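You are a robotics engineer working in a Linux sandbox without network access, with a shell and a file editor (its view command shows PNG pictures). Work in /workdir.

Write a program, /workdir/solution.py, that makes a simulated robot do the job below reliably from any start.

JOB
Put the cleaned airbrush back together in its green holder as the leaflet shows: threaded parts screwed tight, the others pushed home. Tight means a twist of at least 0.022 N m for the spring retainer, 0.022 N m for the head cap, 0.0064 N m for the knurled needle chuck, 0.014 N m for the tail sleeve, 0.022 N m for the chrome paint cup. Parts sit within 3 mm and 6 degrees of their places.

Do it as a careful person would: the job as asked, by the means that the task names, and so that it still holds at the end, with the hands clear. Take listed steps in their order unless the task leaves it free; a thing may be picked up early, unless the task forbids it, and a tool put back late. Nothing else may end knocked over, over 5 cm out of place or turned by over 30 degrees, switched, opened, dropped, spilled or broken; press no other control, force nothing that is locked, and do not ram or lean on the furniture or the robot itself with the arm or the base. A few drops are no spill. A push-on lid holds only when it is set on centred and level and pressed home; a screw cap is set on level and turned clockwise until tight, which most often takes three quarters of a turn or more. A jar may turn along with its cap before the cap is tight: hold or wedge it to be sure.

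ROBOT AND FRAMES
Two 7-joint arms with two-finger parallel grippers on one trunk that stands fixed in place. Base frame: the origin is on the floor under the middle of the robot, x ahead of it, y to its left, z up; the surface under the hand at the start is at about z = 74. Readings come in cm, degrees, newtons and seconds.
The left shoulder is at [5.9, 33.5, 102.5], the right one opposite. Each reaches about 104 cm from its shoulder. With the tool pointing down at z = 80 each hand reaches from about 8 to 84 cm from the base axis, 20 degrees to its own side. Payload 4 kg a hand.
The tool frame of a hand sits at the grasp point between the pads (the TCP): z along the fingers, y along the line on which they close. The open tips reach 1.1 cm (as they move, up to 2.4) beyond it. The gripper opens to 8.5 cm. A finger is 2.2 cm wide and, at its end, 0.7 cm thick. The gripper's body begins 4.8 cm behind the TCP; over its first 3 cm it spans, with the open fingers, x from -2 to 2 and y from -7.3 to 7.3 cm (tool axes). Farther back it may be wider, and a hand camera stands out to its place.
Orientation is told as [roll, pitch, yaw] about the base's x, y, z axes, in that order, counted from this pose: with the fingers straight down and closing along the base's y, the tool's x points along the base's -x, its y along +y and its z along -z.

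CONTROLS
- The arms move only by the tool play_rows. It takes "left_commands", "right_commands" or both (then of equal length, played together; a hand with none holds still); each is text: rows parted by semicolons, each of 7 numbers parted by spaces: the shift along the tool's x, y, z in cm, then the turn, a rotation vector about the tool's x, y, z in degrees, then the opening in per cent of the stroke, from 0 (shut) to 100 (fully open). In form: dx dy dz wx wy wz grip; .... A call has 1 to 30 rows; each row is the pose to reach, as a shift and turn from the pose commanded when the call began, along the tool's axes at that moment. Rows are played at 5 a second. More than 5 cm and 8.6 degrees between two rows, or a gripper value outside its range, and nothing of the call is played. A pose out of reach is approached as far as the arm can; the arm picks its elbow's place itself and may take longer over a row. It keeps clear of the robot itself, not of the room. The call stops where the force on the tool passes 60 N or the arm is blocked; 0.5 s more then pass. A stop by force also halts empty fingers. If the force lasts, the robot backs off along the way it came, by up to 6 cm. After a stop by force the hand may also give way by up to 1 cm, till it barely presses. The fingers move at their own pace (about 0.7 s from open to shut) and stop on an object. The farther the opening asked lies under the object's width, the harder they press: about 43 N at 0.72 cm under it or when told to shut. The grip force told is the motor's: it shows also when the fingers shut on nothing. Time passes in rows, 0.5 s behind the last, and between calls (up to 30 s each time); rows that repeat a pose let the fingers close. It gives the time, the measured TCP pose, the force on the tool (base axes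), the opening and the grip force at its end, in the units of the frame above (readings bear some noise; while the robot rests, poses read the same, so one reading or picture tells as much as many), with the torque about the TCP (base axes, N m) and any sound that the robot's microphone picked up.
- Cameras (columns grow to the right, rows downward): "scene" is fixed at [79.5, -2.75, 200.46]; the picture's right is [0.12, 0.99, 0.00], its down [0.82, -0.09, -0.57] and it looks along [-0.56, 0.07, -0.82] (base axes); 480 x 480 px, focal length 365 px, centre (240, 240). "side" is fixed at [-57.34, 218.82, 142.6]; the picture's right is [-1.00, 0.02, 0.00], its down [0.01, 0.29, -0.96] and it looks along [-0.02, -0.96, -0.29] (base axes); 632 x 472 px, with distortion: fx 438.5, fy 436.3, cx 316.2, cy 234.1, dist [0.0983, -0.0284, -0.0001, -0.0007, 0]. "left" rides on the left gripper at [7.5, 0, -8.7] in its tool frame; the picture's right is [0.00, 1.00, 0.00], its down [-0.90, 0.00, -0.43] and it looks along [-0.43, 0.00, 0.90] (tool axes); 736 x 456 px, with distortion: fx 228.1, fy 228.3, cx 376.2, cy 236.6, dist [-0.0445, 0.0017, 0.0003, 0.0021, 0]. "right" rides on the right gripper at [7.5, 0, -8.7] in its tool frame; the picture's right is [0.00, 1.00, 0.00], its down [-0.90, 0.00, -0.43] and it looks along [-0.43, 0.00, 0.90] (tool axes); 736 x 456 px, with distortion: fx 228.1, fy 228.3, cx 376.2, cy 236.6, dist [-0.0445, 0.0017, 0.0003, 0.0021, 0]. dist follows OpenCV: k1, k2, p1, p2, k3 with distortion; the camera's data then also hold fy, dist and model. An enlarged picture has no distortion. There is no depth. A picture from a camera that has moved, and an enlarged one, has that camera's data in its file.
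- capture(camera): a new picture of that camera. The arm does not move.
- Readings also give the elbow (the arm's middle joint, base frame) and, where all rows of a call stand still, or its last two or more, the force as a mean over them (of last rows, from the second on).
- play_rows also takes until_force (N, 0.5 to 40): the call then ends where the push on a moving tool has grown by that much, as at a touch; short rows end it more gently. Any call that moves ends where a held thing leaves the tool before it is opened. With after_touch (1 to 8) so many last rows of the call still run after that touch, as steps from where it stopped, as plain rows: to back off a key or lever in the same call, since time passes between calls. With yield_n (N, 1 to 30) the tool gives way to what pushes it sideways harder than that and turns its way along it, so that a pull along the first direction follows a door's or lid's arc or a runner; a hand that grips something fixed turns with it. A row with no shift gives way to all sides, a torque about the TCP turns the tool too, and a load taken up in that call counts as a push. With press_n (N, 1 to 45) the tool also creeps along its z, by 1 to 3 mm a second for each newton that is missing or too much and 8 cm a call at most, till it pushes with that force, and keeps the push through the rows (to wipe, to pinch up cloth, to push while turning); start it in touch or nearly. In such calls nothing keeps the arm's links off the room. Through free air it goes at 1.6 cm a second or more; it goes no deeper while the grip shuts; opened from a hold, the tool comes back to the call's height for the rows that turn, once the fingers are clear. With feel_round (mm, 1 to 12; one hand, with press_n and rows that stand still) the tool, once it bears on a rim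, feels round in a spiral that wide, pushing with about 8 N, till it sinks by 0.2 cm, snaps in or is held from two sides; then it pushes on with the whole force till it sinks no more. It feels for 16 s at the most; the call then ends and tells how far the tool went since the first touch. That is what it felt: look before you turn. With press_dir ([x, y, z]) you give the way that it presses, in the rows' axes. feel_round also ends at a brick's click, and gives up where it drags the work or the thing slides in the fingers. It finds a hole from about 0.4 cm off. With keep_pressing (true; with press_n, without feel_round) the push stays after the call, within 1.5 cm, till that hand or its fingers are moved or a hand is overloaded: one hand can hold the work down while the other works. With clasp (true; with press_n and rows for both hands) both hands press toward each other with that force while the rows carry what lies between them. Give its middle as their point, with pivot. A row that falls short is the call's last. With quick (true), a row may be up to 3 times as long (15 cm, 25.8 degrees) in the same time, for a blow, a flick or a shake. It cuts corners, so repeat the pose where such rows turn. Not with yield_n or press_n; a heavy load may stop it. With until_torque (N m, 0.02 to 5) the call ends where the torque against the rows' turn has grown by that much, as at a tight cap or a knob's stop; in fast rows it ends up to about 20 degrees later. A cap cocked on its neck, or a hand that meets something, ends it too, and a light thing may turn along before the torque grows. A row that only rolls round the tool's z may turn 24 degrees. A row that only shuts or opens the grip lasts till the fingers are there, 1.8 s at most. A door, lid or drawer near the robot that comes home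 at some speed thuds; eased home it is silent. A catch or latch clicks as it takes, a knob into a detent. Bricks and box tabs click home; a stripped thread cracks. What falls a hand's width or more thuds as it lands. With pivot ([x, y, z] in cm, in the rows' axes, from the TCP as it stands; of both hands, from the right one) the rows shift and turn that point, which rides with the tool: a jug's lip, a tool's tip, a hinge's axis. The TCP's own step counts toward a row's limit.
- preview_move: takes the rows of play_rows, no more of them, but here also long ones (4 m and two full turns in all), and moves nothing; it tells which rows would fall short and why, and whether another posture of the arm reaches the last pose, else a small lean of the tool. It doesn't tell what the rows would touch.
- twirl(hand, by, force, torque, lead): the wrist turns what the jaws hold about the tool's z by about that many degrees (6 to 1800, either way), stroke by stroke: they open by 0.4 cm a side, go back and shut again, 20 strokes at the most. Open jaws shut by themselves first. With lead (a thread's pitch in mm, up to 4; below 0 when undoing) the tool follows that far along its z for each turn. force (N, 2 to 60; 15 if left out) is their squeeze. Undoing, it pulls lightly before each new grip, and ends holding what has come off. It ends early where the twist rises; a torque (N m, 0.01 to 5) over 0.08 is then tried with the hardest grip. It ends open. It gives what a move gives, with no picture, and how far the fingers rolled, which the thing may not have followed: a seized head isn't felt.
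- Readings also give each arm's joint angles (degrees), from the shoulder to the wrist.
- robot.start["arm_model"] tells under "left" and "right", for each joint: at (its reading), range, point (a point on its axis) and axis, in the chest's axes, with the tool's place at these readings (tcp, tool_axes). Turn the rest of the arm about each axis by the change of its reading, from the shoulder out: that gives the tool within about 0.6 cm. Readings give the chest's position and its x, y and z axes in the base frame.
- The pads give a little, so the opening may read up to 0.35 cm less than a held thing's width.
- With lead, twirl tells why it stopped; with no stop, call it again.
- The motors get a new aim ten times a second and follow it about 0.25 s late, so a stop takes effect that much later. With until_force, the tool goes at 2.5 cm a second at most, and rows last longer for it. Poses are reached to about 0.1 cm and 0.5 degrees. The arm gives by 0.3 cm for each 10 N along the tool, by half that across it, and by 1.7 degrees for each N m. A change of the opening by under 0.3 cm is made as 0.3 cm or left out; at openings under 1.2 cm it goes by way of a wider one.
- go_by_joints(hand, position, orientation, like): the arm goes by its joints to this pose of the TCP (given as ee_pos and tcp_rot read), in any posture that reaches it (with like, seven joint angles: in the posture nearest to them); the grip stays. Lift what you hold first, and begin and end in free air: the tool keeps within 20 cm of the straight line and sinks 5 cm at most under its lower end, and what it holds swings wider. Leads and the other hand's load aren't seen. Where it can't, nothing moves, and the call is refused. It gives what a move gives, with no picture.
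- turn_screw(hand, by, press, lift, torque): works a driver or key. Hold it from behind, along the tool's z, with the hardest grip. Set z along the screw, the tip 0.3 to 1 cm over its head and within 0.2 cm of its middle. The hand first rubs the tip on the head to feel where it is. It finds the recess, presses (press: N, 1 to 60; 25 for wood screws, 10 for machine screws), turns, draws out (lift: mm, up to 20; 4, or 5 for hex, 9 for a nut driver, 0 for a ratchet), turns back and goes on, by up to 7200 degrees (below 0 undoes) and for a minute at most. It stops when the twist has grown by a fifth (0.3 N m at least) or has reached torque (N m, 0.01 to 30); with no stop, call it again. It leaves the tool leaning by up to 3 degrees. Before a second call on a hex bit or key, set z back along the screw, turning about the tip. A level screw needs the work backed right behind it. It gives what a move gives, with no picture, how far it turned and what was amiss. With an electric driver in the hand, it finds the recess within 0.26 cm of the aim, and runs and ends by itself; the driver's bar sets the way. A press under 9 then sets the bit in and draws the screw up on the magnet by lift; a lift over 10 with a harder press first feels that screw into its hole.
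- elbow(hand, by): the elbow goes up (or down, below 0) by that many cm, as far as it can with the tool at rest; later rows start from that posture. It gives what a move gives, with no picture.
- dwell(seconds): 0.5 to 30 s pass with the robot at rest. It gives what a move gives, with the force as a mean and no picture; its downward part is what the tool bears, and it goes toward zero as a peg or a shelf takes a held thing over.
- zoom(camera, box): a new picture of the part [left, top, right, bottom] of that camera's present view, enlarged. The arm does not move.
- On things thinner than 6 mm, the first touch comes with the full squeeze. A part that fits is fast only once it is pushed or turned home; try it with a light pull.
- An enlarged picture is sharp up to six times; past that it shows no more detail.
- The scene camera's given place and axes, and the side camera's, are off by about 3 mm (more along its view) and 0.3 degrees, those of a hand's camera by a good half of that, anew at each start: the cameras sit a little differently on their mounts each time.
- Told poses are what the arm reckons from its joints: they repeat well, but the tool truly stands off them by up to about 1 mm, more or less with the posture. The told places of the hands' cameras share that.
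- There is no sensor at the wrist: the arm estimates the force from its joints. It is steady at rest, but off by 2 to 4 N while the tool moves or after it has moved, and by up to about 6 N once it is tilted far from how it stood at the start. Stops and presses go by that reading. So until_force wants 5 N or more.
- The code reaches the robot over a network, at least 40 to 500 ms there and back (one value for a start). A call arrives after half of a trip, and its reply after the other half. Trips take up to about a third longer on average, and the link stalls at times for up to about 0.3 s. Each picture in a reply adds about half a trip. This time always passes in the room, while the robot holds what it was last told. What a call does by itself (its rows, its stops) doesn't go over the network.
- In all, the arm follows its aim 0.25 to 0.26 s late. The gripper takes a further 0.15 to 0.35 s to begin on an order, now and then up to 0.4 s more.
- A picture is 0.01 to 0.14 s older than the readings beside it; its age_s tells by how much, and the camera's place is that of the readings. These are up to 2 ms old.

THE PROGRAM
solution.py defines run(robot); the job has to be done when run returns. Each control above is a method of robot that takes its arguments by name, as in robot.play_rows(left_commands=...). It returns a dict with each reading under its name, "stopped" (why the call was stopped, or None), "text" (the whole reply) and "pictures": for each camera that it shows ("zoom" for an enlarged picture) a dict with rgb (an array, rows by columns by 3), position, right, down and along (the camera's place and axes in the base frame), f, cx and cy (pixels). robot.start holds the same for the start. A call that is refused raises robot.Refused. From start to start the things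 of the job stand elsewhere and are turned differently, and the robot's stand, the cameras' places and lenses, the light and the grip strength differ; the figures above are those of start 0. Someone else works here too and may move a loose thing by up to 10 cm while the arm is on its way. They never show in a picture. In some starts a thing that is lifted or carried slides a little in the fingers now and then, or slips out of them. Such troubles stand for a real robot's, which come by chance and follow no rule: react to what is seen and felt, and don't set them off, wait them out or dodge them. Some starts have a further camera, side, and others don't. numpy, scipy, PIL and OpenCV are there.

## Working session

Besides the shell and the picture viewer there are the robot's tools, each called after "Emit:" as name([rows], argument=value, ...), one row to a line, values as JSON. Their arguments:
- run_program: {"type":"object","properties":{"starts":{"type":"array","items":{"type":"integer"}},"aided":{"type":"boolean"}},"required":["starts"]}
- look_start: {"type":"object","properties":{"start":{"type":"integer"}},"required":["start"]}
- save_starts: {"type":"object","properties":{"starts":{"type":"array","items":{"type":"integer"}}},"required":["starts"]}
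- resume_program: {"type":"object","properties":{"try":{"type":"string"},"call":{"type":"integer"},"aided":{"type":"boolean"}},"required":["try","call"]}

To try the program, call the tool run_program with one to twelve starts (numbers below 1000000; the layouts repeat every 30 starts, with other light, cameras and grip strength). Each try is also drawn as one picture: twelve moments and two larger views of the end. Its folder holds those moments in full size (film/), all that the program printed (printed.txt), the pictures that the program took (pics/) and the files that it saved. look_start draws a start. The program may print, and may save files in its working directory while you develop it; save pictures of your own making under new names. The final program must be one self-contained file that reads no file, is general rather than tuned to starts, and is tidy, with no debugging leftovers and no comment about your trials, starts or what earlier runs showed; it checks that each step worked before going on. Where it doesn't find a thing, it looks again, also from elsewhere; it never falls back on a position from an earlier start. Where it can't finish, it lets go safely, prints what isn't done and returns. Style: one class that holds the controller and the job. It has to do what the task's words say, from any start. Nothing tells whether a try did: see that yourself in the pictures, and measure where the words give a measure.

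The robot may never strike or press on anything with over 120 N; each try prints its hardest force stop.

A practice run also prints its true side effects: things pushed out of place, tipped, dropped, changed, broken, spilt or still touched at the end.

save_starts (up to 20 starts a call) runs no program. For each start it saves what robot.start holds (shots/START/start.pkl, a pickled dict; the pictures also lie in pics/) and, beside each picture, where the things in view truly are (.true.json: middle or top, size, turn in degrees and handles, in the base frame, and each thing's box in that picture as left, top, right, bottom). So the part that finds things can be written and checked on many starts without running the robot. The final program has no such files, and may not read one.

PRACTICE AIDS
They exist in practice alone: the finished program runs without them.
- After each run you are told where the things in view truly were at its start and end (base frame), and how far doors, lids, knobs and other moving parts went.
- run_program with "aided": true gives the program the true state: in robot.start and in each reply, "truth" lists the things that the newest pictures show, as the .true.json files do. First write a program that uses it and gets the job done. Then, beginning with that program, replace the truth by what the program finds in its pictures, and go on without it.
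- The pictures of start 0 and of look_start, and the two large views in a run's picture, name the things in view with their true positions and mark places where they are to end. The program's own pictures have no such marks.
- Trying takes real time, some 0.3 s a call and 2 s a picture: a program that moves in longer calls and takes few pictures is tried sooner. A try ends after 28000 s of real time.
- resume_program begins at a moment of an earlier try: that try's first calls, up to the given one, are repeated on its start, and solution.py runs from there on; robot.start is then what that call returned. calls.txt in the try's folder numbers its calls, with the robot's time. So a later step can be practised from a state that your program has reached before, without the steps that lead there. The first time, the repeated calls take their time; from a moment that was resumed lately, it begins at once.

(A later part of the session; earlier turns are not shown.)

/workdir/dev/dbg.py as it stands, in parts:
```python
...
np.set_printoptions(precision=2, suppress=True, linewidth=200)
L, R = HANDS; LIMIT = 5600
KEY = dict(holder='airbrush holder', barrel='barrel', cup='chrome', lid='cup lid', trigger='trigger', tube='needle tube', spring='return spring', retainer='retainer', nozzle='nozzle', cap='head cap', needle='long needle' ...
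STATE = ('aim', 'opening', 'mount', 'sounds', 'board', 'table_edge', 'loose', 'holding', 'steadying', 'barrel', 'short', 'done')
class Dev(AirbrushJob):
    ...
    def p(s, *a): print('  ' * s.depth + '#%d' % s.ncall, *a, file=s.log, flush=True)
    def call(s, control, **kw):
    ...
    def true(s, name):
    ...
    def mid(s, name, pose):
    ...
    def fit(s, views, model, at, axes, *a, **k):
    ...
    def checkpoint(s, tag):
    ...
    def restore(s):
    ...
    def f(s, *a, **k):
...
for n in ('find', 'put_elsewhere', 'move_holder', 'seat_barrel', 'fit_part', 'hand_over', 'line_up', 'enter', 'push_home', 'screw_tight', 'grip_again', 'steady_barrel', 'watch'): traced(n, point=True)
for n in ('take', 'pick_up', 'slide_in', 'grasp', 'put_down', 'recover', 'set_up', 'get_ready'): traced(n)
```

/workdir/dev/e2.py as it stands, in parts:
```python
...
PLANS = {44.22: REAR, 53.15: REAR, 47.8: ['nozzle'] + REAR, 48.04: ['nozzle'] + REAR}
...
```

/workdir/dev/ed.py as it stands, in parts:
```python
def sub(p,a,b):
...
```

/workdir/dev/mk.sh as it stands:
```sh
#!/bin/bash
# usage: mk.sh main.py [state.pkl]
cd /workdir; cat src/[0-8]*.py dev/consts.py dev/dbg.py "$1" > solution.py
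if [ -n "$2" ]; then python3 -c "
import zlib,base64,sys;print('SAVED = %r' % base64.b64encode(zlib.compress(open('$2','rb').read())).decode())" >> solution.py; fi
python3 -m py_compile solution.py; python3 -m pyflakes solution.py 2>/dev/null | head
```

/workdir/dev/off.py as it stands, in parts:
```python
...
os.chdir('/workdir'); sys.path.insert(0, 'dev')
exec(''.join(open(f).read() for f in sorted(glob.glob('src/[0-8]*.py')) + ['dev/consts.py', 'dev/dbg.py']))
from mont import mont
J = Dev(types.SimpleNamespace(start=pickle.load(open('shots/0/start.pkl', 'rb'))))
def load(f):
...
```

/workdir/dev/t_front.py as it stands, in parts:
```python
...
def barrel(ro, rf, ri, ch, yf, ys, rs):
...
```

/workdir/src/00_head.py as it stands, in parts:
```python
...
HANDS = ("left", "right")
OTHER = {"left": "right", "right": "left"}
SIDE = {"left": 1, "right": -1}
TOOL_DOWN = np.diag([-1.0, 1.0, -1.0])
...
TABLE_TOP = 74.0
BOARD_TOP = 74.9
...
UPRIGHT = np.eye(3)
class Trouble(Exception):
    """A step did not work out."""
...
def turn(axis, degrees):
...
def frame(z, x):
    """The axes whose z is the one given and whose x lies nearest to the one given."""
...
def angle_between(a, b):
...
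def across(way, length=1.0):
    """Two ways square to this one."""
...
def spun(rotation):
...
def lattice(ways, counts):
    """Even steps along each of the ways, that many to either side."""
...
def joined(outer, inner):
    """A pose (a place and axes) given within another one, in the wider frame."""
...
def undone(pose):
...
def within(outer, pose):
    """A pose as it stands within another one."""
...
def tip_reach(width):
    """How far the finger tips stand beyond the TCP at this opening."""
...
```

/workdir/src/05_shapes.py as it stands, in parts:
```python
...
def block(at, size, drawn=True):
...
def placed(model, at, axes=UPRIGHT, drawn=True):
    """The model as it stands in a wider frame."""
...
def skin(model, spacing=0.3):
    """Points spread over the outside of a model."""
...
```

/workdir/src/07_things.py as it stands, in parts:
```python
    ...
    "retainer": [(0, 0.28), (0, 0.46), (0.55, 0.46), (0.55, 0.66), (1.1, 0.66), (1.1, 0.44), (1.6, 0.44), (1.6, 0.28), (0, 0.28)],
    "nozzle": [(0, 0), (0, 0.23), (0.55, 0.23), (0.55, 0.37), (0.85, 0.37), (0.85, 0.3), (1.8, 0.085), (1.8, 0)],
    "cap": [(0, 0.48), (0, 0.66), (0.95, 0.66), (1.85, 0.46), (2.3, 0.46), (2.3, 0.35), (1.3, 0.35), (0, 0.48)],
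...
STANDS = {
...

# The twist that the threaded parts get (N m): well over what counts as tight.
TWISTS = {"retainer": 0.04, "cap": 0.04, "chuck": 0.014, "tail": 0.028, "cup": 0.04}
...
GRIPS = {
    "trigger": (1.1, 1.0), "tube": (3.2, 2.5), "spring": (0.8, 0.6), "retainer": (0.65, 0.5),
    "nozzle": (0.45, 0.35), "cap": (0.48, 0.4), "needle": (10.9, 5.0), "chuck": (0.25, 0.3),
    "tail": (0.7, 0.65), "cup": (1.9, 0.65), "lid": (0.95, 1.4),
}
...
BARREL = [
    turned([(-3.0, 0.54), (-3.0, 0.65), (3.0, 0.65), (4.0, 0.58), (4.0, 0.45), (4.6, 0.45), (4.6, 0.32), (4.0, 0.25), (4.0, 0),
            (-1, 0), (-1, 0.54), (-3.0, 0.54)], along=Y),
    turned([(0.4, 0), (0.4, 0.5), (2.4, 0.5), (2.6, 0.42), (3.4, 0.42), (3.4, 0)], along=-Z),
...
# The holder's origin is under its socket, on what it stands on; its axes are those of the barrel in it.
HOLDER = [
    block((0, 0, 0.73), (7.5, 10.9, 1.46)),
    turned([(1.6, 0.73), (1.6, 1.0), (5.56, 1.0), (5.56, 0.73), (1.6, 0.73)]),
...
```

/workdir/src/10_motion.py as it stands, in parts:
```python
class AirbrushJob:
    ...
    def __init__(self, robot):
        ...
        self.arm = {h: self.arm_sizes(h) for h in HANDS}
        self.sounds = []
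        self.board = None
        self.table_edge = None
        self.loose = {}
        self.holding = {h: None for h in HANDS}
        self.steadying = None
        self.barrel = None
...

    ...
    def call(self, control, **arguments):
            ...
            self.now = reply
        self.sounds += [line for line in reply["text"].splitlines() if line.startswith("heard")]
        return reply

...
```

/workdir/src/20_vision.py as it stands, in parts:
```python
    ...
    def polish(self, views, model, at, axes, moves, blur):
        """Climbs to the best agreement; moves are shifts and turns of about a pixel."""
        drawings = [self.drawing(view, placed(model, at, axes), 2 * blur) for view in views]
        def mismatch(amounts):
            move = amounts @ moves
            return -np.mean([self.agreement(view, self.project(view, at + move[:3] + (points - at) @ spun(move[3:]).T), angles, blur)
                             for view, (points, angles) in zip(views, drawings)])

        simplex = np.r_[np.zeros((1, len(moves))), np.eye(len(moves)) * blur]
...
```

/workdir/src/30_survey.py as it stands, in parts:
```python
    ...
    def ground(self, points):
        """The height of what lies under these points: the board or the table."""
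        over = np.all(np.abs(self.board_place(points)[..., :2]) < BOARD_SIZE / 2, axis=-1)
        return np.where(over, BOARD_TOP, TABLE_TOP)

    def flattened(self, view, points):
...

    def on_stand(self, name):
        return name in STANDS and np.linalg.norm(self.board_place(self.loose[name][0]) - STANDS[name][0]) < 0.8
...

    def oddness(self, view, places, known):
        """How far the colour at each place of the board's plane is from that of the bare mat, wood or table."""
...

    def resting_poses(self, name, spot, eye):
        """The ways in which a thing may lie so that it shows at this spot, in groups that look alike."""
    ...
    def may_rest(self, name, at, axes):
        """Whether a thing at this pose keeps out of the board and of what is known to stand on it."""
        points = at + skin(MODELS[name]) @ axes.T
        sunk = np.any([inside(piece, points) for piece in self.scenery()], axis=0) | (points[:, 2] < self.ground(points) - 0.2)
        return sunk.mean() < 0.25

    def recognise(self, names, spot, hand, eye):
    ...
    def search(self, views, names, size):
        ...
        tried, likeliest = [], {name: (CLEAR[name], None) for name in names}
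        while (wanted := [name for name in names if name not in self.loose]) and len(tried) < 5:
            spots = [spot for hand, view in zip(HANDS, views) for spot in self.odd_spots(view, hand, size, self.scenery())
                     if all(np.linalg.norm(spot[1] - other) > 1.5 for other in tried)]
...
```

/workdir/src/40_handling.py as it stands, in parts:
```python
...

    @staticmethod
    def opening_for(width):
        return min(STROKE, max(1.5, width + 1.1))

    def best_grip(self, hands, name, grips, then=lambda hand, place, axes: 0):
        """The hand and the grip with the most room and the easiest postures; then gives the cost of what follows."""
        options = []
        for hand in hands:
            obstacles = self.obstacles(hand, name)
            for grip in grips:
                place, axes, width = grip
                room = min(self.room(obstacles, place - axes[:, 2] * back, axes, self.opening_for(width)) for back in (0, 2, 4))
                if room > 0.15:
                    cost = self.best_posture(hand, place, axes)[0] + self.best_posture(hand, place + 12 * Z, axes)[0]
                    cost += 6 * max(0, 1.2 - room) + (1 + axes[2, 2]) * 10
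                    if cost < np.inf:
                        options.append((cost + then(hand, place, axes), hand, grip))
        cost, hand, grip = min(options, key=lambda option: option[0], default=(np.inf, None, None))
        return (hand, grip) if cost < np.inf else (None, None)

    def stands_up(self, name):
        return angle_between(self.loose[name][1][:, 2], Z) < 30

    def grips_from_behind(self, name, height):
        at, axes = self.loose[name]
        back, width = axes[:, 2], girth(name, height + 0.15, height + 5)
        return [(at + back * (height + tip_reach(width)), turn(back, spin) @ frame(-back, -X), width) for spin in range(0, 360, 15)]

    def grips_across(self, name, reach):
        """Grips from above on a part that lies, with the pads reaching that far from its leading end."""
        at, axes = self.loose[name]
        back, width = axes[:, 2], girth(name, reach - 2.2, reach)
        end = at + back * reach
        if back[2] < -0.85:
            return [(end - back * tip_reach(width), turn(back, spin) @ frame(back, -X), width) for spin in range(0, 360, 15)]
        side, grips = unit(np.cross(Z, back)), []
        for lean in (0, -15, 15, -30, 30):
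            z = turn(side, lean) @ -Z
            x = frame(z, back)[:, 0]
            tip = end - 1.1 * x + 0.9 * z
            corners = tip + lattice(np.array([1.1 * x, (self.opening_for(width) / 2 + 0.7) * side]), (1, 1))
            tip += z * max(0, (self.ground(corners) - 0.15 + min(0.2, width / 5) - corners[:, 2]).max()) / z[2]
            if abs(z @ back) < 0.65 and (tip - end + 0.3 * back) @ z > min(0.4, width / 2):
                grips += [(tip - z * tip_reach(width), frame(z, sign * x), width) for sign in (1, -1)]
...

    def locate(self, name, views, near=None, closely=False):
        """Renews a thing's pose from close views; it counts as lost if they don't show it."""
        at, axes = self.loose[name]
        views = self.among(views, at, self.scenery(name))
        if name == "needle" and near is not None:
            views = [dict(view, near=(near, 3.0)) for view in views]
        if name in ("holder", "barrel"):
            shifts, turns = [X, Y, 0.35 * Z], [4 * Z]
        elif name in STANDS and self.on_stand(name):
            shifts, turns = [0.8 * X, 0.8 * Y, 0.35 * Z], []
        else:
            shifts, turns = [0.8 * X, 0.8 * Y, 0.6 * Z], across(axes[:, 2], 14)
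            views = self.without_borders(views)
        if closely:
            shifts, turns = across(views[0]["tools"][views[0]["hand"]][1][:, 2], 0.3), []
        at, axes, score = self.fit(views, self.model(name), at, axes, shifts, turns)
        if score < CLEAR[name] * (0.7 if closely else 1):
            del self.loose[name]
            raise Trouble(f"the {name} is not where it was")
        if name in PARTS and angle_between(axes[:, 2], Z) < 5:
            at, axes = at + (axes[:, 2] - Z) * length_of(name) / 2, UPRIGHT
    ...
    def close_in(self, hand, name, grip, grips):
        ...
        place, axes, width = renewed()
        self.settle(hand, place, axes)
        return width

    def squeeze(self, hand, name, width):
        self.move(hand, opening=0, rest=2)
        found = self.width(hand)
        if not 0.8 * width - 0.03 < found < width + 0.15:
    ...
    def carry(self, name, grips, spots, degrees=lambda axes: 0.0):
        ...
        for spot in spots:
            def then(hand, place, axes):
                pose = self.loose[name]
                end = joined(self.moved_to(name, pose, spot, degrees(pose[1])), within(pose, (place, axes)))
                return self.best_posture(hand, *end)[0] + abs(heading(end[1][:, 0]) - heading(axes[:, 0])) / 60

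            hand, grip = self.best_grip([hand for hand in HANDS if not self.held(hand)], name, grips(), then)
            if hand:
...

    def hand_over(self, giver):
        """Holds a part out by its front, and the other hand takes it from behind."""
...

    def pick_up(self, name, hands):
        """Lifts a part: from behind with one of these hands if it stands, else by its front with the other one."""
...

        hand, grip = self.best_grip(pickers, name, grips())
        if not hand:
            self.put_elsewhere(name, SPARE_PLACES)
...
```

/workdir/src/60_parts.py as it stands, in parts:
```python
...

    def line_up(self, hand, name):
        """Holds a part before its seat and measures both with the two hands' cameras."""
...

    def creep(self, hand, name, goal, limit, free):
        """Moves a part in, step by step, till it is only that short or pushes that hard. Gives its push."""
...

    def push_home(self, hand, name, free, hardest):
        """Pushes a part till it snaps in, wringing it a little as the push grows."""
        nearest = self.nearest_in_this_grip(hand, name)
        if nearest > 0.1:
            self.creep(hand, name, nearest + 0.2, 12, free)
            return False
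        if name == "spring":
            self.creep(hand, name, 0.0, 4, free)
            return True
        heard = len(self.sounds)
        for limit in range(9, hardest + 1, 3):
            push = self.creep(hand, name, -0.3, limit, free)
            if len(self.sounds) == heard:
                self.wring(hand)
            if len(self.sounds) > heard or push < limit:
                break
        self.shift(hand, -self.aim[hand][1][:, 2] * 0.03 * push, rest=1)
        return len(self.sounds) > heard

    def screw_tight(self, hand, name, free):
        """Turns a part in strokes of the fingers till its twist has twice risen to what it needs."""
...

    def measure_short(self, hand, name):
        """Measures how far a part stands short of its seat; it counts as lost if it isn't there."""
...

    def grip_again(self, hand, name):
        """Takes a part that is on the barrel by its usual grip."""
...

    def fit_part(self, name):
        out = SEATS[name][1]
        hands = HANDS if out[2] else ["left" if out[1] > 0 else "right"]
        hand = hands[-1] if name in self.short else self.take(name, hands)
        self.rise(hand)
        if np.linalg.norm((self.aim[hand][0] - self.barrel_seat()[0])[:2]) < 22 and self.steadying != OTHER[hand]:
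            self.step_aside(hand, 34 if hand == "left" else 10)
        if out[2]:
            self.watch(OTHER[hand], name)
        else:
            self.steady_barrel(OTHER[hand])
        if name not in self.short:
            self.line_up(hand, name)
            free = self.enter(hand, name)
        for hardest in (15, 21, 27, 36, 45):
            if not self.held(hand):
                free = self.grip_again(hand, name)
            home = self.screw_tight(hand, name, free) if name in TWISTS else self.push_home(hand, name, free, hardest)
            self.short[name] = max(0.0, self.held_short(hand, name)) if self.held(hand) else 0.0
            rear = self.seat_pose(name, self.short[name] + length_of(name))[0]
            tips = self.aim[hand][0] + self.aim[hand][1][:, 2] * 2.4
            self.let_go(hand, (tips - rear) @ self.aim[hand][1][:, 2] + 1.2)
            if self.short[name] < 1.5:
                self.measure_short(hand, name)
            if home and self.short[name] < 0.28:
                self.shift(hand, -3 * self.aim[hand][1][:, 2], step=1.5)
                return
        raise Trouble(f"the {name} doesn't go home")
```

```bash
cd /workdir; cat dev/ed.py; cat > /tmp/p1.py <<'E'
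import sys; sys.path.insert(0, 'dev')
from ed import sub
sub('07_', '''(4.0, 0.58), (4.0, 0.45), (4.6, 0.45), (4.6, 0.32), (4.0, 0.25), (4.0, 0),
            (-1, 0),''', '''(4.0, 0.58), (4.0, 0.435), (4.52, 0.435), (4.6, 0.39), (4.6, 0.305),
            (4.0, 0.305), (4.0, 0), (-1, 0),''')
sub('07_', '"nozzle": [(0, 0), (0, 0.23), (0.55, 0.23),', '"nozzle": [(0, 0), (0, 0.17), (0.08, 0.225), (0.55, 0.225),')
sub('07_', '"lid": (0.95, 1.4),', '"lid": (0.95, 0.9),')
sub('07_', '''# The twist that the threaded''', '''TUBE_END = -4.8

# The twist that the threaded''')
sub('20_', '''            return -np.mean([self.agreement(view, self.project(view, at + move[:3] + (points - at) @ spun(move[3:]).T), angles, blur)
                             for view, (points, angles) in zip(views, drawings)])
''', '''            scores = [self.agreement(view, self.project(view, at + move[:3] + (points - at) @ spun(move[3:]).T), angles, blur)
                      for view, (points, angles) in zip(views, drawings)]
            return 0.0005 * (amounts @ amounts) / blur ** 2 - np.mean(scores)
''')
sub('20_', '"""Climbs to the best agreement; moves are shifts and turns of about a pixel."""', '"""Climbs to the best agreement nearby; moves are shifts and turns of about a pixel."""')
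sub('40_', '''        if name == "needle" and near is not None:
            views = [dict(view, near=(near, 3.0)) for view in views]
        if name in ("holder", "barrel"):
            shifts, turns = [X, Y, 0.35 * Z], [4 * Z]
        elif name in STANDS and self.on_stand(name):
            shifts, turns = [0.8 * X, 0.8 * Y, 0.35 * Z], []
        else:
            shifts, turns = [0.8 * X, 0.8 * Y, 0.6 * Z], across(axes[:, 2], 14)
            views = self.without_borders(views)
        if closely:
            shifts, turns = across(views[0]["tools"][views[0]["hand"]][1][:, 2], 0.3), []
''', '''        if name in ("holder", "barrel"):
            shifts, turns = [X, Y, 0.35 * Z], [4 * Z]
        elif self.on_stand(name):
            shifts, turns = [0.8 * X, 0.8 * Y, 0.35 * Z], []
        else:
            shifts, turns = [0.8 * X, 0.8 * Y, 0.6 * Z], across(axes[:, 2], 14)
            views = self.without_borders(views)
        tool = views[0]["tools"][views[0]["hand"]][1]
        if closely:
            shifts, turns = 0.3 * tool.T[:2], []
        if name == "needle":
            views = [dict(view, near=(near, 3.0)) for view in views]
            shifts, turns = (shifts[1:] if closely else across(axes[:, 2], 0.8)), np.array(turns) / 5
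''')
sub('40_', 'def locate(self, name, views, near=None, closely=False):\n        """Renews a thing\'s pose from close views; it counts as lost if they don\'t show it."""',
    'def locate(self, name, views, near=None, closely=False):\n        """Renews a thing\'s pose from close views (the needle\'s near a point); it counts as lost if they don\'t show it."""')
s = open('src/40_handling.py').read()
a, b = s.index('    def hand_over('), s.index('    def pick_up(')
s = s[:a] + '''    @staticmethod
    def passing_height(name, held, width):
        """How near to a part's leading end other fingers come while these hold it by its front."""
        pad = lattice(np.array([1.1 * X, 2 * Z]), (11, 20)) + (tip_reach(width) - 2) * Z
        local = (pad - held[0]) @ held[1]
        covered = local[np.hypot(local[:, 0], local[:, 1]) < 1.15, 2].max()
        return max(FIRST_NEEDLE_GRIP if name == "needle" else GRIPS[name][0], covered + 0.1)

    def passing(self, giver, name, held, width):
        """The best way to hold a part out for the other hand: its cost and the giver's pose."""
        taker, options = OTHER[giver], []
        back, height = SIDE[taker] * Y, self.passing_height(name, held, width)
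        obstacles, level = skin(self.scenery(name), 0.4), frame(-back, Z)
        for u, above in ((-2, 15), (4, 15), (-2, 20)):
            at = self.on_board(u, 0, above)
            take = at + back * (height + 2.4)
            for roll in range(0, 360, 30):
                give = joined((at, turn(back, roll) @ frame(back, Z)), undone(held))
                if give[1][2, 2] > 0.1 or (cost := self.best_posture(giver, *give)[0]) == np.inf:
                    continue
                body = skin(placed(HAND_BODY, *give), 0.4)
                rooms = [self.room(body, take + back * step, level @ turn(Z, swing), 3) for step, swing in ((0, 0), (2.5, -40), (2.5, 40))]
                if min(*rooms, self.room(obstacles, *give, 3)) > 1.0:
                    options.append((cost + self.best_posture(taker, take, level, 40)[0] + above / 4 + 10 * height, give))
        return min(options, key=lambda option: option[0], default=(np.inf, None))

    def hand_over(self, giver):
        """Holds a part out by its front, and the other hand takes it from behind."""
        taker, name = OTHER[giver], self.held(giver)
        cost, give = self.passing(giver, *self.holding[giver])
        if cost == np.inf:
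            raise Trouble(f"the hands can't pass the {name}")
        self.step_aside(taker)
        self.reach(giver, *give)
        self.loose[name] = self.held_pose(giver)
        height = self.passing_height(*self.holding[giver])

        def grips():
            place, axes, width = self.grips_from_behind(name, height)[0]
            return [(place, frame(axes[:, 2], Z), width)]

        self.grasp(taker, name, grips()[0], grips)
        self.let_go(giver, 4)
        self.shift(taker, 4 * SIDE[taker] * Y, step=1.0)
        self.step_aside(giver)

''' + s[b:]
open('src/40_handling.py', 'w').write(s)
sub('40_', '''        hand, grip = self.best_grip(pickers, name, grips())
''', '''        def then(hand, place, axes):
            held = within((place, axes), self.loose[name])
            return 0 if self.stands_up(name) else self.passing(hand, name, held, grips()[0][2])[0]

        hand, grip = self.best_grip(pickers, name, grips(), then)
''')
E
python3 /tmp/p1.py; cat > dev/t_feas.py <<'E'
exec(open('/workdir/dev/off.py').read())
import collections
rng = np.random.default_rng(int(sys.argv[2]) if len(sys.argv) > 2 else 0)
def state(run, n):
    J.__dict__.update(pickle.load(open(f'runs/{run}/state_{n}.pkl','rb')))
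    J.pose = lambda h: J.aim[h]
state('054_start3', 339); J.steadying = None; J.loose.pop('cup'); J.loose.pop('lid')
B0 = J.board; L0 = dict(J.loose)
for name in sys.argv[1].split(','):
  for tilt in RESTING_TILTS[name]:
    res = collections.Counter(); t0 = time.time(); H = []
    for k in range(8):
        d = np.array([rng.uniform(-2, 15), rng.uniform(-19, 0), 0]); J.board = B0[0] + d, B0[1]; J.loose = {n: (p + d, a) for n, (p, a) in L0.items() if n != name}
        spot = [(5, 27), (2, 0), (-4, 0), (9, 32), (8, -4), (0, 31), (6, -31), (2, 10)][k]
        axes = turn(Z, rng.uniform(0, 360)) @ turn(Y, tilt); J.loose[name] = J.moved_to(name, (0, axes), spot)
        out = SEATS[name][1]; hands = HANDS if out[2] else ["left" if out[1] > 0 else "right"]
        class Got(Exception): pass
        def got(hand, name_, grip, grips): raise Got(hand, grip)
        J.grasp = got; J.make_way = J.step_aside = lambda *a: None; J.p = lambda *a: None; J.checkpoint = lambda *a: None; J.say = lambda *a: None
        moved = []; pe = AirbrushJob.put_elsewhere
        J.put_elsewhere = lambda n, s: (moved.append(1), pe(J, n, s))
        try: AirbrushJob.pick_up(J, name, hands)
        except Got as g:
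            res['moved' if moved else 'ok'] += 1; hand, grip = g.args
            if not moved and not J.stands_up(name):
                held = within(grip[:2], J.loose[name]); H.append('%.2f%s' % (J.passing_height(name, held, grip[2]), '+-'[int(held[1][0, 2] < 0)]))
        except Trouble as t: res[str(t)] += 1
    print(name, tilt, dict(res), H, '%.1fs' % ((time.time() - t0) / 8), flush=True)
E
(python3 dev/t_feas.py cup,lid,needle > /tmp/f1 2>&1 & python3 dev/t_feas.py trigger,tube,spring,retainer,nozzle,cap,chuck,tail > /tmp/f2 2>&1; wait); cat /tmp/f1 /tmp/f2
```

```text
def sub(p,a,b):
    import glob
    p=glob.glob('/workdir/src/%s*'%p)[0] if '/' not in p else p
    s=open(p).read(); assert s.count(a)==1,(p,a,s.count(a)); open(p,'w').write(s.replace(a,b))
cup 69 {'ok': 7, 'moved': 1} ['1.90-', '1.90-', '1.90-', '1.90-', '1.90-', '1.90-', '1.90-'] 0.6s
cup 94 {'ok': 7, 'moved': 1} ['1.90-', '1.90-', '1.90+', '1.90+', '1.90-', '1.90+', '1.90+'] 2.3s
cup 180 {'ok': 8} ['1.90+', '1.90+', '1.90+', '1.90+', '1.90+', '1.90+', '1.90+', '1.90+'] 19.2s
lid 0 {'ok': 8} [] 0.4s
lid 18 {'ok': 8} [] 0.5s
lid 40 {'moved': 8} [] 0.6s
lid 65 {'ok': 8} ['1.19-', '1.19-', '1.19-', '1.19-', '1.19-', '1.19-', '1.19-', '1.19-'] 1.2s
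lid 90 {'ok': 7, 'no hand can move the lid': 1} ['1.00+', '1.00+', '1.00-', '1.00-', '1.00+', '1.00-', '1.00+'] 1.9s
lid 128 {'ok': 8} ['1.35-', '1.13-', '1.35-', '1.13-', '1.35-', '1.13-', '1.35+', '1.13-'] 2.7s
lid 155 {'ok': 8} ['1.00+', '1.00-', '1.00+', '1.00-', '1.00-', '1.00+', '1.00-', '1.00-'] 16.5s
lid 180 {'ok': 8} ['1.00+', '1.00+', '1.00+', '1.00+', '1.00-', '1.00+', '1.00+', '1.00+'] 16.4s
needle 90 {'ok': 6, 'moved': 1, 'no hand can move the needle': 1} ['5.60+', '5.60-', '5.60+', '5.60-', '5.60-', '5.60-'] 0.6s
trigger 76 {'ok': 7, 'no hand can move the trigger': 1} ['1.38-', '1.38-', '1.38-', '1.38-', '1.38-', '1.38-', '1.38-'] 0.4s
trigger 180 {'ok': 8} ['1.10+', '1.10-', '1.10-', '1.10+', '1.10+', '1.10+', '1.10-', '1.10+'] 16.1s
tube 0 {'moved': 3, 'ok': 5} [] 0.4s
tube 93 {'no hand can move the tube': 8} [] 0.4s
spring 0 {'moved': 3, 'ok': 5} [] 0.5s
spring 90 {'no hand can move the spring': 8} [] 0.4s
spring 180 {'ok': 6, 'moved': 2} ['0.80+', '0.80+', '0.80+', '0.80+', '0.80-', '0.80-'] 8.7s
retainer 0 {'moved': 3, 'ok': 5} [] 0.5s
retainer 90 {'ok': 7, 'moved': 1} ['0.65-', '0.65-', '0.65+', '0.65-', '0.65-', '0.65-', '0.65+'] 0.7s
retainer 180 {'ok': 7, 'moved': 1} ['0.65+', '0.65+', '0.65+', '0.65+', '0.65+', '0.65+', '0.65+'] 10.1s
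nozzle 0 {'ok': 7, 'moved': 1} [] 0.3s
nozzle 76 {'moved': 4, 'ok': 3, 'no hand can move the nozzle': 1} ['0.72-', '0.72-', '0.72-'] 0.4s
nozzle 104 {'ok': 6, 'moved': 2} ['0.47+', '0.58+', '0.58-', '0.58-', '0.58-', '0.58+'] 0.7s
cap 0 {'ok': 7, 'moved': 1} [] 0.3s
cap 90 {'moved': 1, 'ok': 7} ['0.50-', '0.50+', '0.80-', '0.50-', '0.80-', '0.50-', '0.50+'] 0.6s
cap 180 {'moved': 3, 'ok': 5} ['0.50+', '0.50+', '0.50+', '0.50+', '0.50+'] 7.2s
chuck 0 {'moved': 2, 'ok': 6} [] 0.3s
chuck 90 {'ok': 6, 'moved': 1, 'no hand can move the chuck': 1} ['0.40-', '0.40+', '0.40-', '0.40+', '0.40-', '0.40+'] 0.3s
chuck 180 {'ok': 7, 'moved': 1} ['0.40+', '0.40+', '0.40+', '0.40+', '0.40-', '0.40+', '0.40+'] 9.3s
tail 0 {'moved': 3, 'ok': 5} [] 0.4s
tail 92 {'ok': 7, 'moved': 1} ['0.77+', '0.77-', '0.77-', '0.77+', '0.77-', '0.77-', '0.77+'] 0.7s
```

```bash
cd /workdir; cat > /tmp/p2.py <<'E'
import sys; sys.path.insert(0, 'dev')
from ed import sub
sub('07_', '"tube": (3.2, 2.5)', '"tube": (3.2, 2.9)')
sub('40_', 'angle_between(self.loose[name][1][:, 2], Z) < 30', 'angle_between(self.loose[name][1][:, 2], Z) < 45')
sub('40_', '> min(0.4, width / 2):', '> min(0.35, 0.45 * width):')
sub('40_', '''            held = within((place, axes), self.loose[name])
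            return 0 if self.stands_up(name) else self.passing(hand, name, held, grips()[0][2])[0]
''', '''            held = within((place, axes), self.loose[name])
            return 0 if abs(held[1][2, 2]) > 0.9 else self.passing(hand, name, held, grips()[0][2])[0]
''')
s = open('src/60_parts.py').read()
a, b = s.index('    def line_up('), s.index('    def creep(')
s = s[:a] + '''    def sight(self, hand, name, poses, point):
        """Looks at a part at a point by its seat, from these poses of its hand and with the other hand's camera.

        The first camera renews the barrel's place, and the other one is brought to agree. Gives the views of both.
        """
        other, own, watched, parts = OTHER[hand], [], [], []
        mouth = self.seat(name, SEATS[name][2])[0]
        mark = self.barrel[0] + self.barrel[1] @ np.maximum(mouth, TUBE_END)

        def view(camera, at):
            picture = self.look(camera, at, 4.5 if camera == self.steadying else 6)
            return self.among([picture], mark, placed(HOLDER, *self.loose["holder"]))[0]

        for pose in poses:
            self.move(hand, *pose, rest=2)
            parts.append(placed(PARTS[name], *(self.held_pose(hand) if self.held(hand) else self.seat_pose(name, self.short[name])), False))
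            own.append(view(hand, (point + mark) / 2))
            watched.append(view(other, point))
        rest = self.airbrush(without=name)
        at, axes, score = self.fit([dict(seen, near=(mark, 3.6), hiding=seen["hiding"] + part) for seen, part in zip(own, parts)],
                                   rest, *self.barrel, np.eye(3) * 0.5)
        if score < 0.25:
            raise Trouble(f"the seat of the {name} doesn't show")
        self.barrel, rest = (at, axes), placed(rest, at, axes)
        inward = 0.8 * self.seat_pose(name)[1][:, 2]
        place = self.agreeing(dict(view(other, mark - inward), near=(mark, 3.6)), rest, parts[-1])["place"]
        return self.among(own, mark, rest), self.among([dict(seen, place=place) for seen in watched], mark, rest)

    def line_up(self, hand, name):
        """Holds a part before its seat and measures both."""
        short = SEATS[name][2] + (1.3 if name == "needle" else 2.0)
        self.approach_seat(hand, *self.tool_for(hand, name, short))
        poses = [self.tool_for(hand, name, short, roll) for roll in (-38, 38)]
        own, watched = self.sight(hand, name, poses, self.seat_pose(name, short - 0.3)[0])
        self.measure_held(hand, own[:1] + watched, [0.7 * X, 0.15 * Y, 0.8 * Z], [min(14, 40 / length_of(name)) * Y, X])

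''' + s[b:]
a, b = s.index('    def measure_short('), s.index('    def grip_again(')
s = s[:a] + '''    def behind(self, hand, name, roll=0.0):
        """The pose of the tool with its tips a little behind a part that is on the barrel."""
        return self.seat_pose(name, self.short[name] + length_of(name) + 3.6)[0], self.working_axes(hand, name) @ turn(Z, roll)

    def measure_short(self, hand, name):
        """Measures how far a part stands short of its seat; it counts as lost if it isn't there."""
        self.short[name] = max(self.short[name], 0.2)
        point = self.seat_pose(name, self.short[name] + max(length_of(name) - 1.5, min(length_of(name), 1.0)))[0]
        own, watched = self.sight(hand, name, [self.behind(hand, name, roll) for roll in (-30, 30)], point)
        at, axes = self.seat_pose(name, self.short[name] + 0.2)
        views = [dict(view, near=(point, 3.0)) for view in own[:1] + watched[:1]]
        found, _, score = self.fit(views, PARTS[name], at, axes, [0.55 * axes[:, 2], *across(axes[:, 2], 0.1)])
        short = (found - self.seat_pose(name)[0]) @ axes[:, 2]
        if score < (0.52 if name == "nozzle" else 0.27):
            del self.short[name]
            raise Trouble(f"the {name} isn't on the barrel")
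        self.short[name] = max(-0.1, short)

''' + s[b:]
a = s.index('    def fit_part(')
s = s[:a] + '''    def fit_part(self, name):
        out = SEATS[name][1]
        hands = HANDS if out[2] else ["left" if out[1] > 0 else "right"]
        hand = hands[-1] if name in self.short else self.take(name, hands)
        self.rise(hand)
        if np.linalg.norm((self.aim[hand][0] - self.barrel_seat()[0])[:2]) < 22 and self.steadying != OTHER[hand]:
            self.step_aside(hand, 34 if hand == "left" else 10)
        if out[2]:
            self.watch(OTHER[hand], name)
        else:
            self.steady_barrel(OTHER[hand])
        if name in self.short:
            self.approach_seat(hand, *self.behind(hand, name))
            if self.short[name] < 1.5:
                self.measure_short(hand, name)
        else:
            self.line_up(hand, name)
            self.snapped = False
            free = self.enter(hand, name)
        for hardest in (18, 24, 30, 36, 45):
            if not self.held(hand):
                free = self.grip_again(hand, name)
            if name in TWISTS:
                tight = self.screw_tight(hand, name, free)
            else:
                self.push_home(hand, name, free, hardest)
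            self.short[name] = max(0.0, self.held_short(hand, name)) if self.held(hand) else 0.0
            self.let_go(hand, (self.aim[hand][0] - self.behind(hand, name)[0]) @ self.aim[hand][1][:, 2])
            if self.short[name] < 1.5:
                self.measure_short(hand, name)
            if (tight if name in TWISTS else self.snapped or name == "spring") and self.short[name] < (0.6 if name == "spring" else 0.25):
                self.short[name] = 0.0
                self.move(hand, self.aim[hand][0] - 3 * self.aim[hand][1][:, 2], self.working_axes(hand, name), step=1.5)
                return
        raise Trouble(f"the {name} doesn't go home")
'''
a, b = s.index('    def push_home('), s.index('    def screw_tight(')
s = s[:a] + '''    def push_home(self, hand, name, free, hardest):
        """Pushes a part till it snaps in, wringing it a little as the push grows. The barrel yields to the push."""
        nearest = self.nearest_in_this_grip(hand, name)
        if nearest > 0.25:
            self.creep(hand, name, nearest + 0.2, 12, free)
        elif name == "spring":
            self.creep(hand, name, 0.0, 4, free)
        else:
            for limit in range(9, hardest + 1, 3):
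                push = self.creep(hand, name, -0.1 - 0.02 * limit, limit, free)
                if not self.snapped:
                    self.wring(hand)
                if self.snapped:
                    break
            self.shift(hand, -self.aim[hand][1][:, 2] * 0.03 * push, rest=1)

''' + s[b:]
open('src/60_parts.py', 'w').write(s)
sub('10_', '        self.sounds = []\n', '        self.snapped = False\n')
sub('10_', '''        self.sounds += [line for line in reply["text"].splitlines() if line.startswith("heard")]
''', '''        self.snapped |= any(line.startswith("heard") and ("snap" in line or "click" in line) for line in reply["text"].splitlines())
''')
sub('07_', 'TUBE_END = -4.8\n', '# The rearmost place of the airbrush that is stout enough to show well.\nTUBE_END = np.array([0.0, -4.8, 0.0])\n')
sub('dev/dbg.py', "'sounds'", "'snapped'")
E
python3 /tmp/p2.py; grep -n 'sounds' src/*; grep -n 'self.short\[name\] = ' src/60*
```

```text
134:                self.short[name] = self.held_short(hand, name)
180:        self.short[name] = max(self.short[name], 0.2)
190:        self.short[name] = max(-0.1, short)
234:            self.short[name] = max(0.0, self.held_short(hand, name)) if self.held(hand) else 0.0
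239:                self.short[name] = 0.0
```

```bash
cd /workdir; cat > /tmp/p3.py <<'E'
import sys; sys.path.insert(0, 'dev')
from ed import sub
sub('30_', '''        """The height of what lies under these points: the board or the table."""
        over = np.all(np.abs(self.board_place(points)[..., :2]) < BOARD_SIZE / 2, axis=-1)
        return np.where(over, BOARD_TOP, TABLE_TOP)
''', '''        """The height of what lies under these points: the holder's foot, the board or the table."""
        height = np.where(np.all(np.abs(self.board_place(points)[..., :2]) < BOARD_SIZE / 2, axis=-1), BOARD_TOP, TABLE_TOP)
        if "holder" not in self.loose:
            return height
        at, axes = self.loose["holder"]
        return np.where(np.all(np.abs((points - at) @ axes)[..., :2] < FOOT_SIZE[:2] / 2, axis=-1), BOARD_TOP + FOOT_SIZE[2], height)
''')
sub('07_', '''HOLDER = [
    block((0, 0, 0.73), (7.5, 10.9, 1.46)),''', '''FOOT_SIZE = np.array([7.5, 10.9, 1.46])
HOLDER = [
    block(FOOT_SIZE * Z / 2, FOOT_SIZE),''')
s = open('src/30_survey.py').read()
a, b = s.index('    def oddness('), s.index('    def resting_poses(')
s = s[:a] + '''    def oddness(self, view, points, regions, free, known):
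        """How far the colour at each free point of a grid is from that of its bare region, where no known thing hides it."""
        plan = np.log(cv2.GaussianBlur(self.flattened(view, points), (0, 0), 0.7) + 20)
        covered = np.zeros(view["rgb"].shape, np.uint8)
        for piece in known:
            cv2.fillPoly(covered, [cv2.convexHull(np.round(self.project(view, skin([piece], 0.15))).astype(np.int32))], (1, 1, 1))
        covered[[0, -1]] = covered[:, [0, -1]] = 1
        free = free & (self.flattened(dict(view, rgb=1 - cv2.dilate(covered, np.ones((7, 7), np.uint8))), points)[..., 0] > 0)
        odd = np.full(free.shape, np.inf)
        for region in (region for region in regions if np.any(region & free)):
            plain = np.median(plan[region & free], axis=0)
            bare = (region & free & (np.linalg.norm(plan - plain, axis=-1) < 0.45))[..., None].astype(np.float32)
            shade = cv2.GaussianBlur((plan - plain) * bare, (0, 0), 15) / (cv2.GaussianBlur(bare, (0, 0), 15)[..., None] + 0.02)
            near = ndimage.binary_dilation(region, iterations=3)
            odd[near] = np.minimum(odd, np.linalg.norm(plan - plain - shade, axis=-1))[near]
        return np.clip(odd - 0.2, 0, 0.4) / 0.4 * free

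    def odd_spots(self, view, hand, size):
        """Places on a hand's half where something of about this size stands out, with how plainly it does."""
        places = np.stack(np.meshgrid(np.arange(-21, 15.5, 0.2), np.arange(-5, 39, 0.2) * SIDE[hand], indexing="ij"), axis=-1)
        points, known = self.on_board(places[..., 0], places[..., 1]), self.scenery()
        mat = np.all(np.abs(places - MAT_MIDDLE[:2]) < MAT_SIZE[:2] / 2, axis=-1)
        board = np.all(np.abs(places) < BOARD_SIZE / 2, axis=-1)
        free = np.any(np.abs(places - LABEL_MIDDLE) > LABEL_SIZE / 2, axis=-1) & (points[..., 0] > self.table_edge + 0.9)
        foot = ndimage.binary_erosion(self.ground(points) > BOARD_TOP, iterations=3)
        on_foot = [piece for piece in known if not np.array_equal(piece.get("half"), FOOT_SIZE / 2)]
        spots = []
        for level, *surface in ((points, (mat, board & ~mat, ~board), free, known), (points + FOOT_SIZE * Z, [foot], foot, on_foot)):
            strength = cv2.GaussianBlur(self.oddness(view, level, *surface), (0, 0), max(1.5, size * 1.4))
            peaks = (strength == ndimage.maximum_filter(strength, int(6 * size) + 3)) & (strength > 0.1)
            spots += [(strength[k], level[k], hand, view["place"]) for k in map(tuple, np.argwhere(peaks))]
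        return spots

''' + s[b:]
open('src/30_survey.py', 'w').write(s)
sub('30_', 'self.odd_spots(view, hand, size, self.scenery())', 'self.odd_spots(view, hand, size)')
sub('30_', 'and len(tried) < 5:', 'and len(tried) < 8:')
sub('30_', '''        return sunk.mean() < 0.25
''', '''        doubts = sum(other == name and np.linalg.norm(points.mean(axis=0) - place) < 2 for other, place in self.refuted)
        return (sunk.mean() < 0.25) * 0.75 ** doubts
''')
sub('30_', '''"""Whether a thing at this pose keeps out of the board and of what is known to stand on it."""''',
 '''"""How well a thing may rest at this pose: not at all within others, less where it was looked for in vain."""''')
sub('30_', '''    def on_stand(self, name):''', '''    def give_up_place(self, name, trouble):
        """Forgets where a thing was taken to be, and ends the step."""
        self.refuted.append((name, skin(placed(MODELS[name], *self.loose.pop(name))).mean(axis=0)))
        raise Trouble(trouble)

    def on_stand(self, name):''')
sub('10_', '        self.loose = {}\n', '        self.loose = {}\n        self.refuted = []\n')
sub('40_', '''            del self.loose[name]
            raise Trouble(f"the {name} is not where it was")''', '''            self.give_up_place(name, f"the {name} is not where it was")''')
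sub('40_', '''            del self.loose[name]
            raise Trouble(f"no hand can move the {name}")''', '''            self.give_up_place(name, f"no hand can move the {name}")''')
sub('40_', '''        self.settle(hand, place, axes)
        return width
''', '''        self.settle(hand, place, axes)
        if width < 0.5 and axes[2, 2] < -0.8 and not self.stands_up(name) and not self.hand_with(name):
            self.shift(hand, -0.5 * Z, step=0.04, until_force=5)
            self.shift(hand, 0.05 * Z, rest=1)
        return width
''')
sub('dev/dbg.py', "'loose', 'holding'", "'loose', 'refuted', 'holding'")
sub('dev/dbg.py', "LIMIT = 5600", "LIMIT = 4700")
sub('dev/dbg.py', "'take', 'pick_up',", "'take', 'pick_up', 'sight',")
E
python3 /tmp/p3.py; python3 - <<'E'
import pickle
for s in range(20): print(s, round(pickle.load(open(f'/workdir/shots/{s}/start.pkl','rb'))['left_ee_pos'][0],2), end=' | ')
E
cat > dev/e3.py <<'E'
import json
FRONT = ['nozzle', 'cap', 'cup', 'lid']; REAR = ['trigger', 'tube', 'spring', 'retainer', 'needle', 'chuck', 'tail']; SHORT = ['nozzle', 'tube', 'needle', 'chuck']
ATTEMPTS = 3
def peck(s, hand, name, base, off, short):
    out = s.seat_pose(name)[1][:, 2]; a, ax = s.aim[hand]
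    far, near = base + off + out * 0.9, base + off + out * short
    back = a + out * ((far - a) @ out)
    s.play(hand, [(p, ax) for p in [back, far, far] + [far + (near - far) * k / 4 for k in (1, 2, 3, 4, 4, 4, 4)]])
def enter_map(s, hand, name):
    if name != 'nozzle' or getattr(s, 'mapped', 0): return enter0(s, hand, name)
    s.mapped = 1; depth = SEATS[name][2]; out = s.seat_pose(name)[1][:, 2]; side = np.cross(out, Z)
    s.settle(hand, *s.tool_for(hand, name, depth + 0.55), within=0.035, step=0.5)
    s.shift(hand, -0.25 * out, step=0.1, rest=3); free = s.force(hand)
    base = s.aim[hand][0] - out * s.held_short(hand, name)
    def tell(tag):
        d = s.held_pose(hand)[0] - s.seat_pose(name)[0]; f = s.force(hand) - free
        s.p(tag, 'at %.3f %.3f short %.2f F %.1f lat %.1f %.1f w %.2f' % (d @ side, d[2], d @ out, f @ out, f @ side, f[2], s.width(hand)), s.pose(OTHER[hand])[0]); return d @ out + 0.02 * (f @ out)
    pts = sorted([(0.065 * (i + j / 2), 0.0563 * j) for i in range(-4, 5) for j in range(-4, 5)], key=lambda p: (round(np.hypot(*p), 2), np.arctan2(*p)))[:31]
    res = []
    for a, b in pts:
        peck(s, hand, name, base, a * side + b * Z, 0.42); res.append((tell('PECK %.2f %.2f' % (a, b)), a, b))
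    _, a, b = np.mean(sorted(res)[:3], axis=0); best = a * side + b * Z
    for off in (0.14 * side, -0.14 * Z):
        peck(s, hand, name, base, best + off, 0.72); tell('BEFORE')
        s.move(hand, rest=3, press_n=9, feel_round=3); tell('FELT')
        if s.snapped: break
        s.shift(hand, 0.5 * out, step=0.1)
    if not s.snapped:
        peck(s, hand, name, base, best, 0.42); tell('BEST')
        s.slide_in(hand, name, 0.3, free)
    s.short[name] = s.held_short(hand, name); return free
enter0 = Dev.enter; Dev.enter = enter_map
def drop_test(j, name, rng):
    out = SEATS[name][1]; hands = HANDS if out[2] else ["left" if out[1] > 0 else "right"]
    hand = j.take(name, hands)
    for h in HANDS: j.release_barrel(h)
    j.step_aside(OTHER[hand])
    j.reach(hand, j.on_board(rng.uniform(-11, 3), rng.uniform(-14, 2), rng.uniform(13, 17) + 6 * (name == 'needle')), turn(X, rng.uniform(0, 60) * -SIDE[hand]) @ TOOL_DOWN)
    j.holding[hand] = None; j.set_opening(hand, 3); j.call('dwell', seconds=2); j.p('DROPPED', name)
    j.attempt(j.set_up, lambda: j.take(name, hands)); hand = j.hand_with(name)
    j.look(hand); j.p('RETAKEN', name, j.holding[hand][1][0], j.holding[hand][1][1][:, 2], j.mid(name, j.held_pose(hand)), j.true(name))
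    j.rise(hand); j.reach(hand, j.on_board(rng.uniform(5, 9), -30, 9), TOOL_DOWN); j.holding[hand] = None; j.set_opening(hand, 3)
def run(robot):
    j = Dev(robot); j.restore()
    plan, drops = PLANS[round(robot.start['left_ee_pos'][0], 2)]
    rng = np.random.default_rng(int(robot.start['left_ee_pos'][0] * 100))
    try:
        j.attempt(j.get_ready)
        for name in plan:
            try: j.attempt(j.set_up, lambda: j.fit_part(name)); j.done.append(name)
            except Trouble:
                if not j.barrel: raise
                if name not in j.short: j.loose[name] = np.array([0., 0, 0]), UPRIGHT
                if plan is not FRONT and name != 'nozzle': break
        for name in drops:
            try: drop_test(j, name, rng); j.done.append('re-' + name)
            except Trouble: j.recover(False)
            j.loose[name] = np.array([0., 0, 0]), UPRIGHT
        j.recover(False)
    except BaseException:
        j.p(traceback.format_exc()); print(traceback.format_exc()[-200:])
    print('done', j.done); j.checkpoint('end')
E
```

```text
0 43.33 | 1 48.04 | 2 44.6 | 3 46.8 | 4 45.37 | 5 44.22 | 6 49.46 | 7 37.63 | 8 44.5 | 9 51.7 | 10 52.03 | 11 43.95 | 12 45.32 | 13 47.8 | 14 50.81 | 15 44.1 | 16 53.15 | 17 40.85 | 18 52.21 | 19 48.64 | 
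```

```bash
cd /workdir; python3 - <<'E'
s=open('dev/e3.py').read()
s=s.replace("np.array([0., 0, 0]), UPRIGHT","j.on_board(10, 70), UPRIGHT")
s=s.replace("ATTEMPTS = 3\n","""ATTEMPTS = 3
PLANS = {43.33: (FRONT, ['tube', 'spring']), 46.8: (FRONT, ['trigger', 'retainer']), 45.37: (FRONT, ['chuck', 'tail']), 52.03: (FRONT, ['needle', 'spring']),
 45.32: (FRONT, ['spring', 'trigger', 'tube']), 52.21: (FRONT, ['retainer', 'chuck', 'tail']), 37.63: (FRONT, ['tail', 'needle']),
 48.04: (SHORT, []), 47.8: (SHORT, []), 53.15: (REAR, []), 44.22: (REAR, []), 44.6: (REAR, [])}
""")
open('dev/e3.py','w').write(s)
E
cat > dev/t_smoke.py <<'E'
exec(open('/workdir/dev/off.py').read())
J.__dict__.update(pickle.load(open('runs/054_start3/state_339.pkl','rb')))
v = J.as_view('left', pickle.load(open('shots/3/start.pkl','rb'))['pictures']['left'])
t=time.time(); S = J.odd_spots(v, 'left', 1.2); print(len(S), time.time()-t, [(round(s[0],2), J.board_place(s[1]).round(1)) for s in sorted(S, key=lambda s:-s[0])[:5]])
print(J.may_rest('cup', *J.loose['cup']), J.ground(J.loose['holder'][0]), J.ground(np.array([[40.,0,75],[30,17,75]])))
try: J.give_up_place('cup', 'x')
except Trouble: print(J.refuted)
E
python3 dev/t_smoke.py; dev/mk.sh dev/e3.py
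```

```text
15 0.1411588191986084 [(np.float64(1.0), array([ 3.8, -1.2,  0. ])), (np.float64(1.0), array([ 7.2, -1.8,  0. ])), (np.float64(1.0), array([ 8.6, -3.8,  0. ])), (np.float64(0.93), array([-8.4, -0.4,  0. ])), (np.float64(0.93), array([10. ,  1.6,  0. ]))]
1.0 76.36 [74.9  76.36]
[('cup', array([46.39, 35.59, 76.35]))]
```

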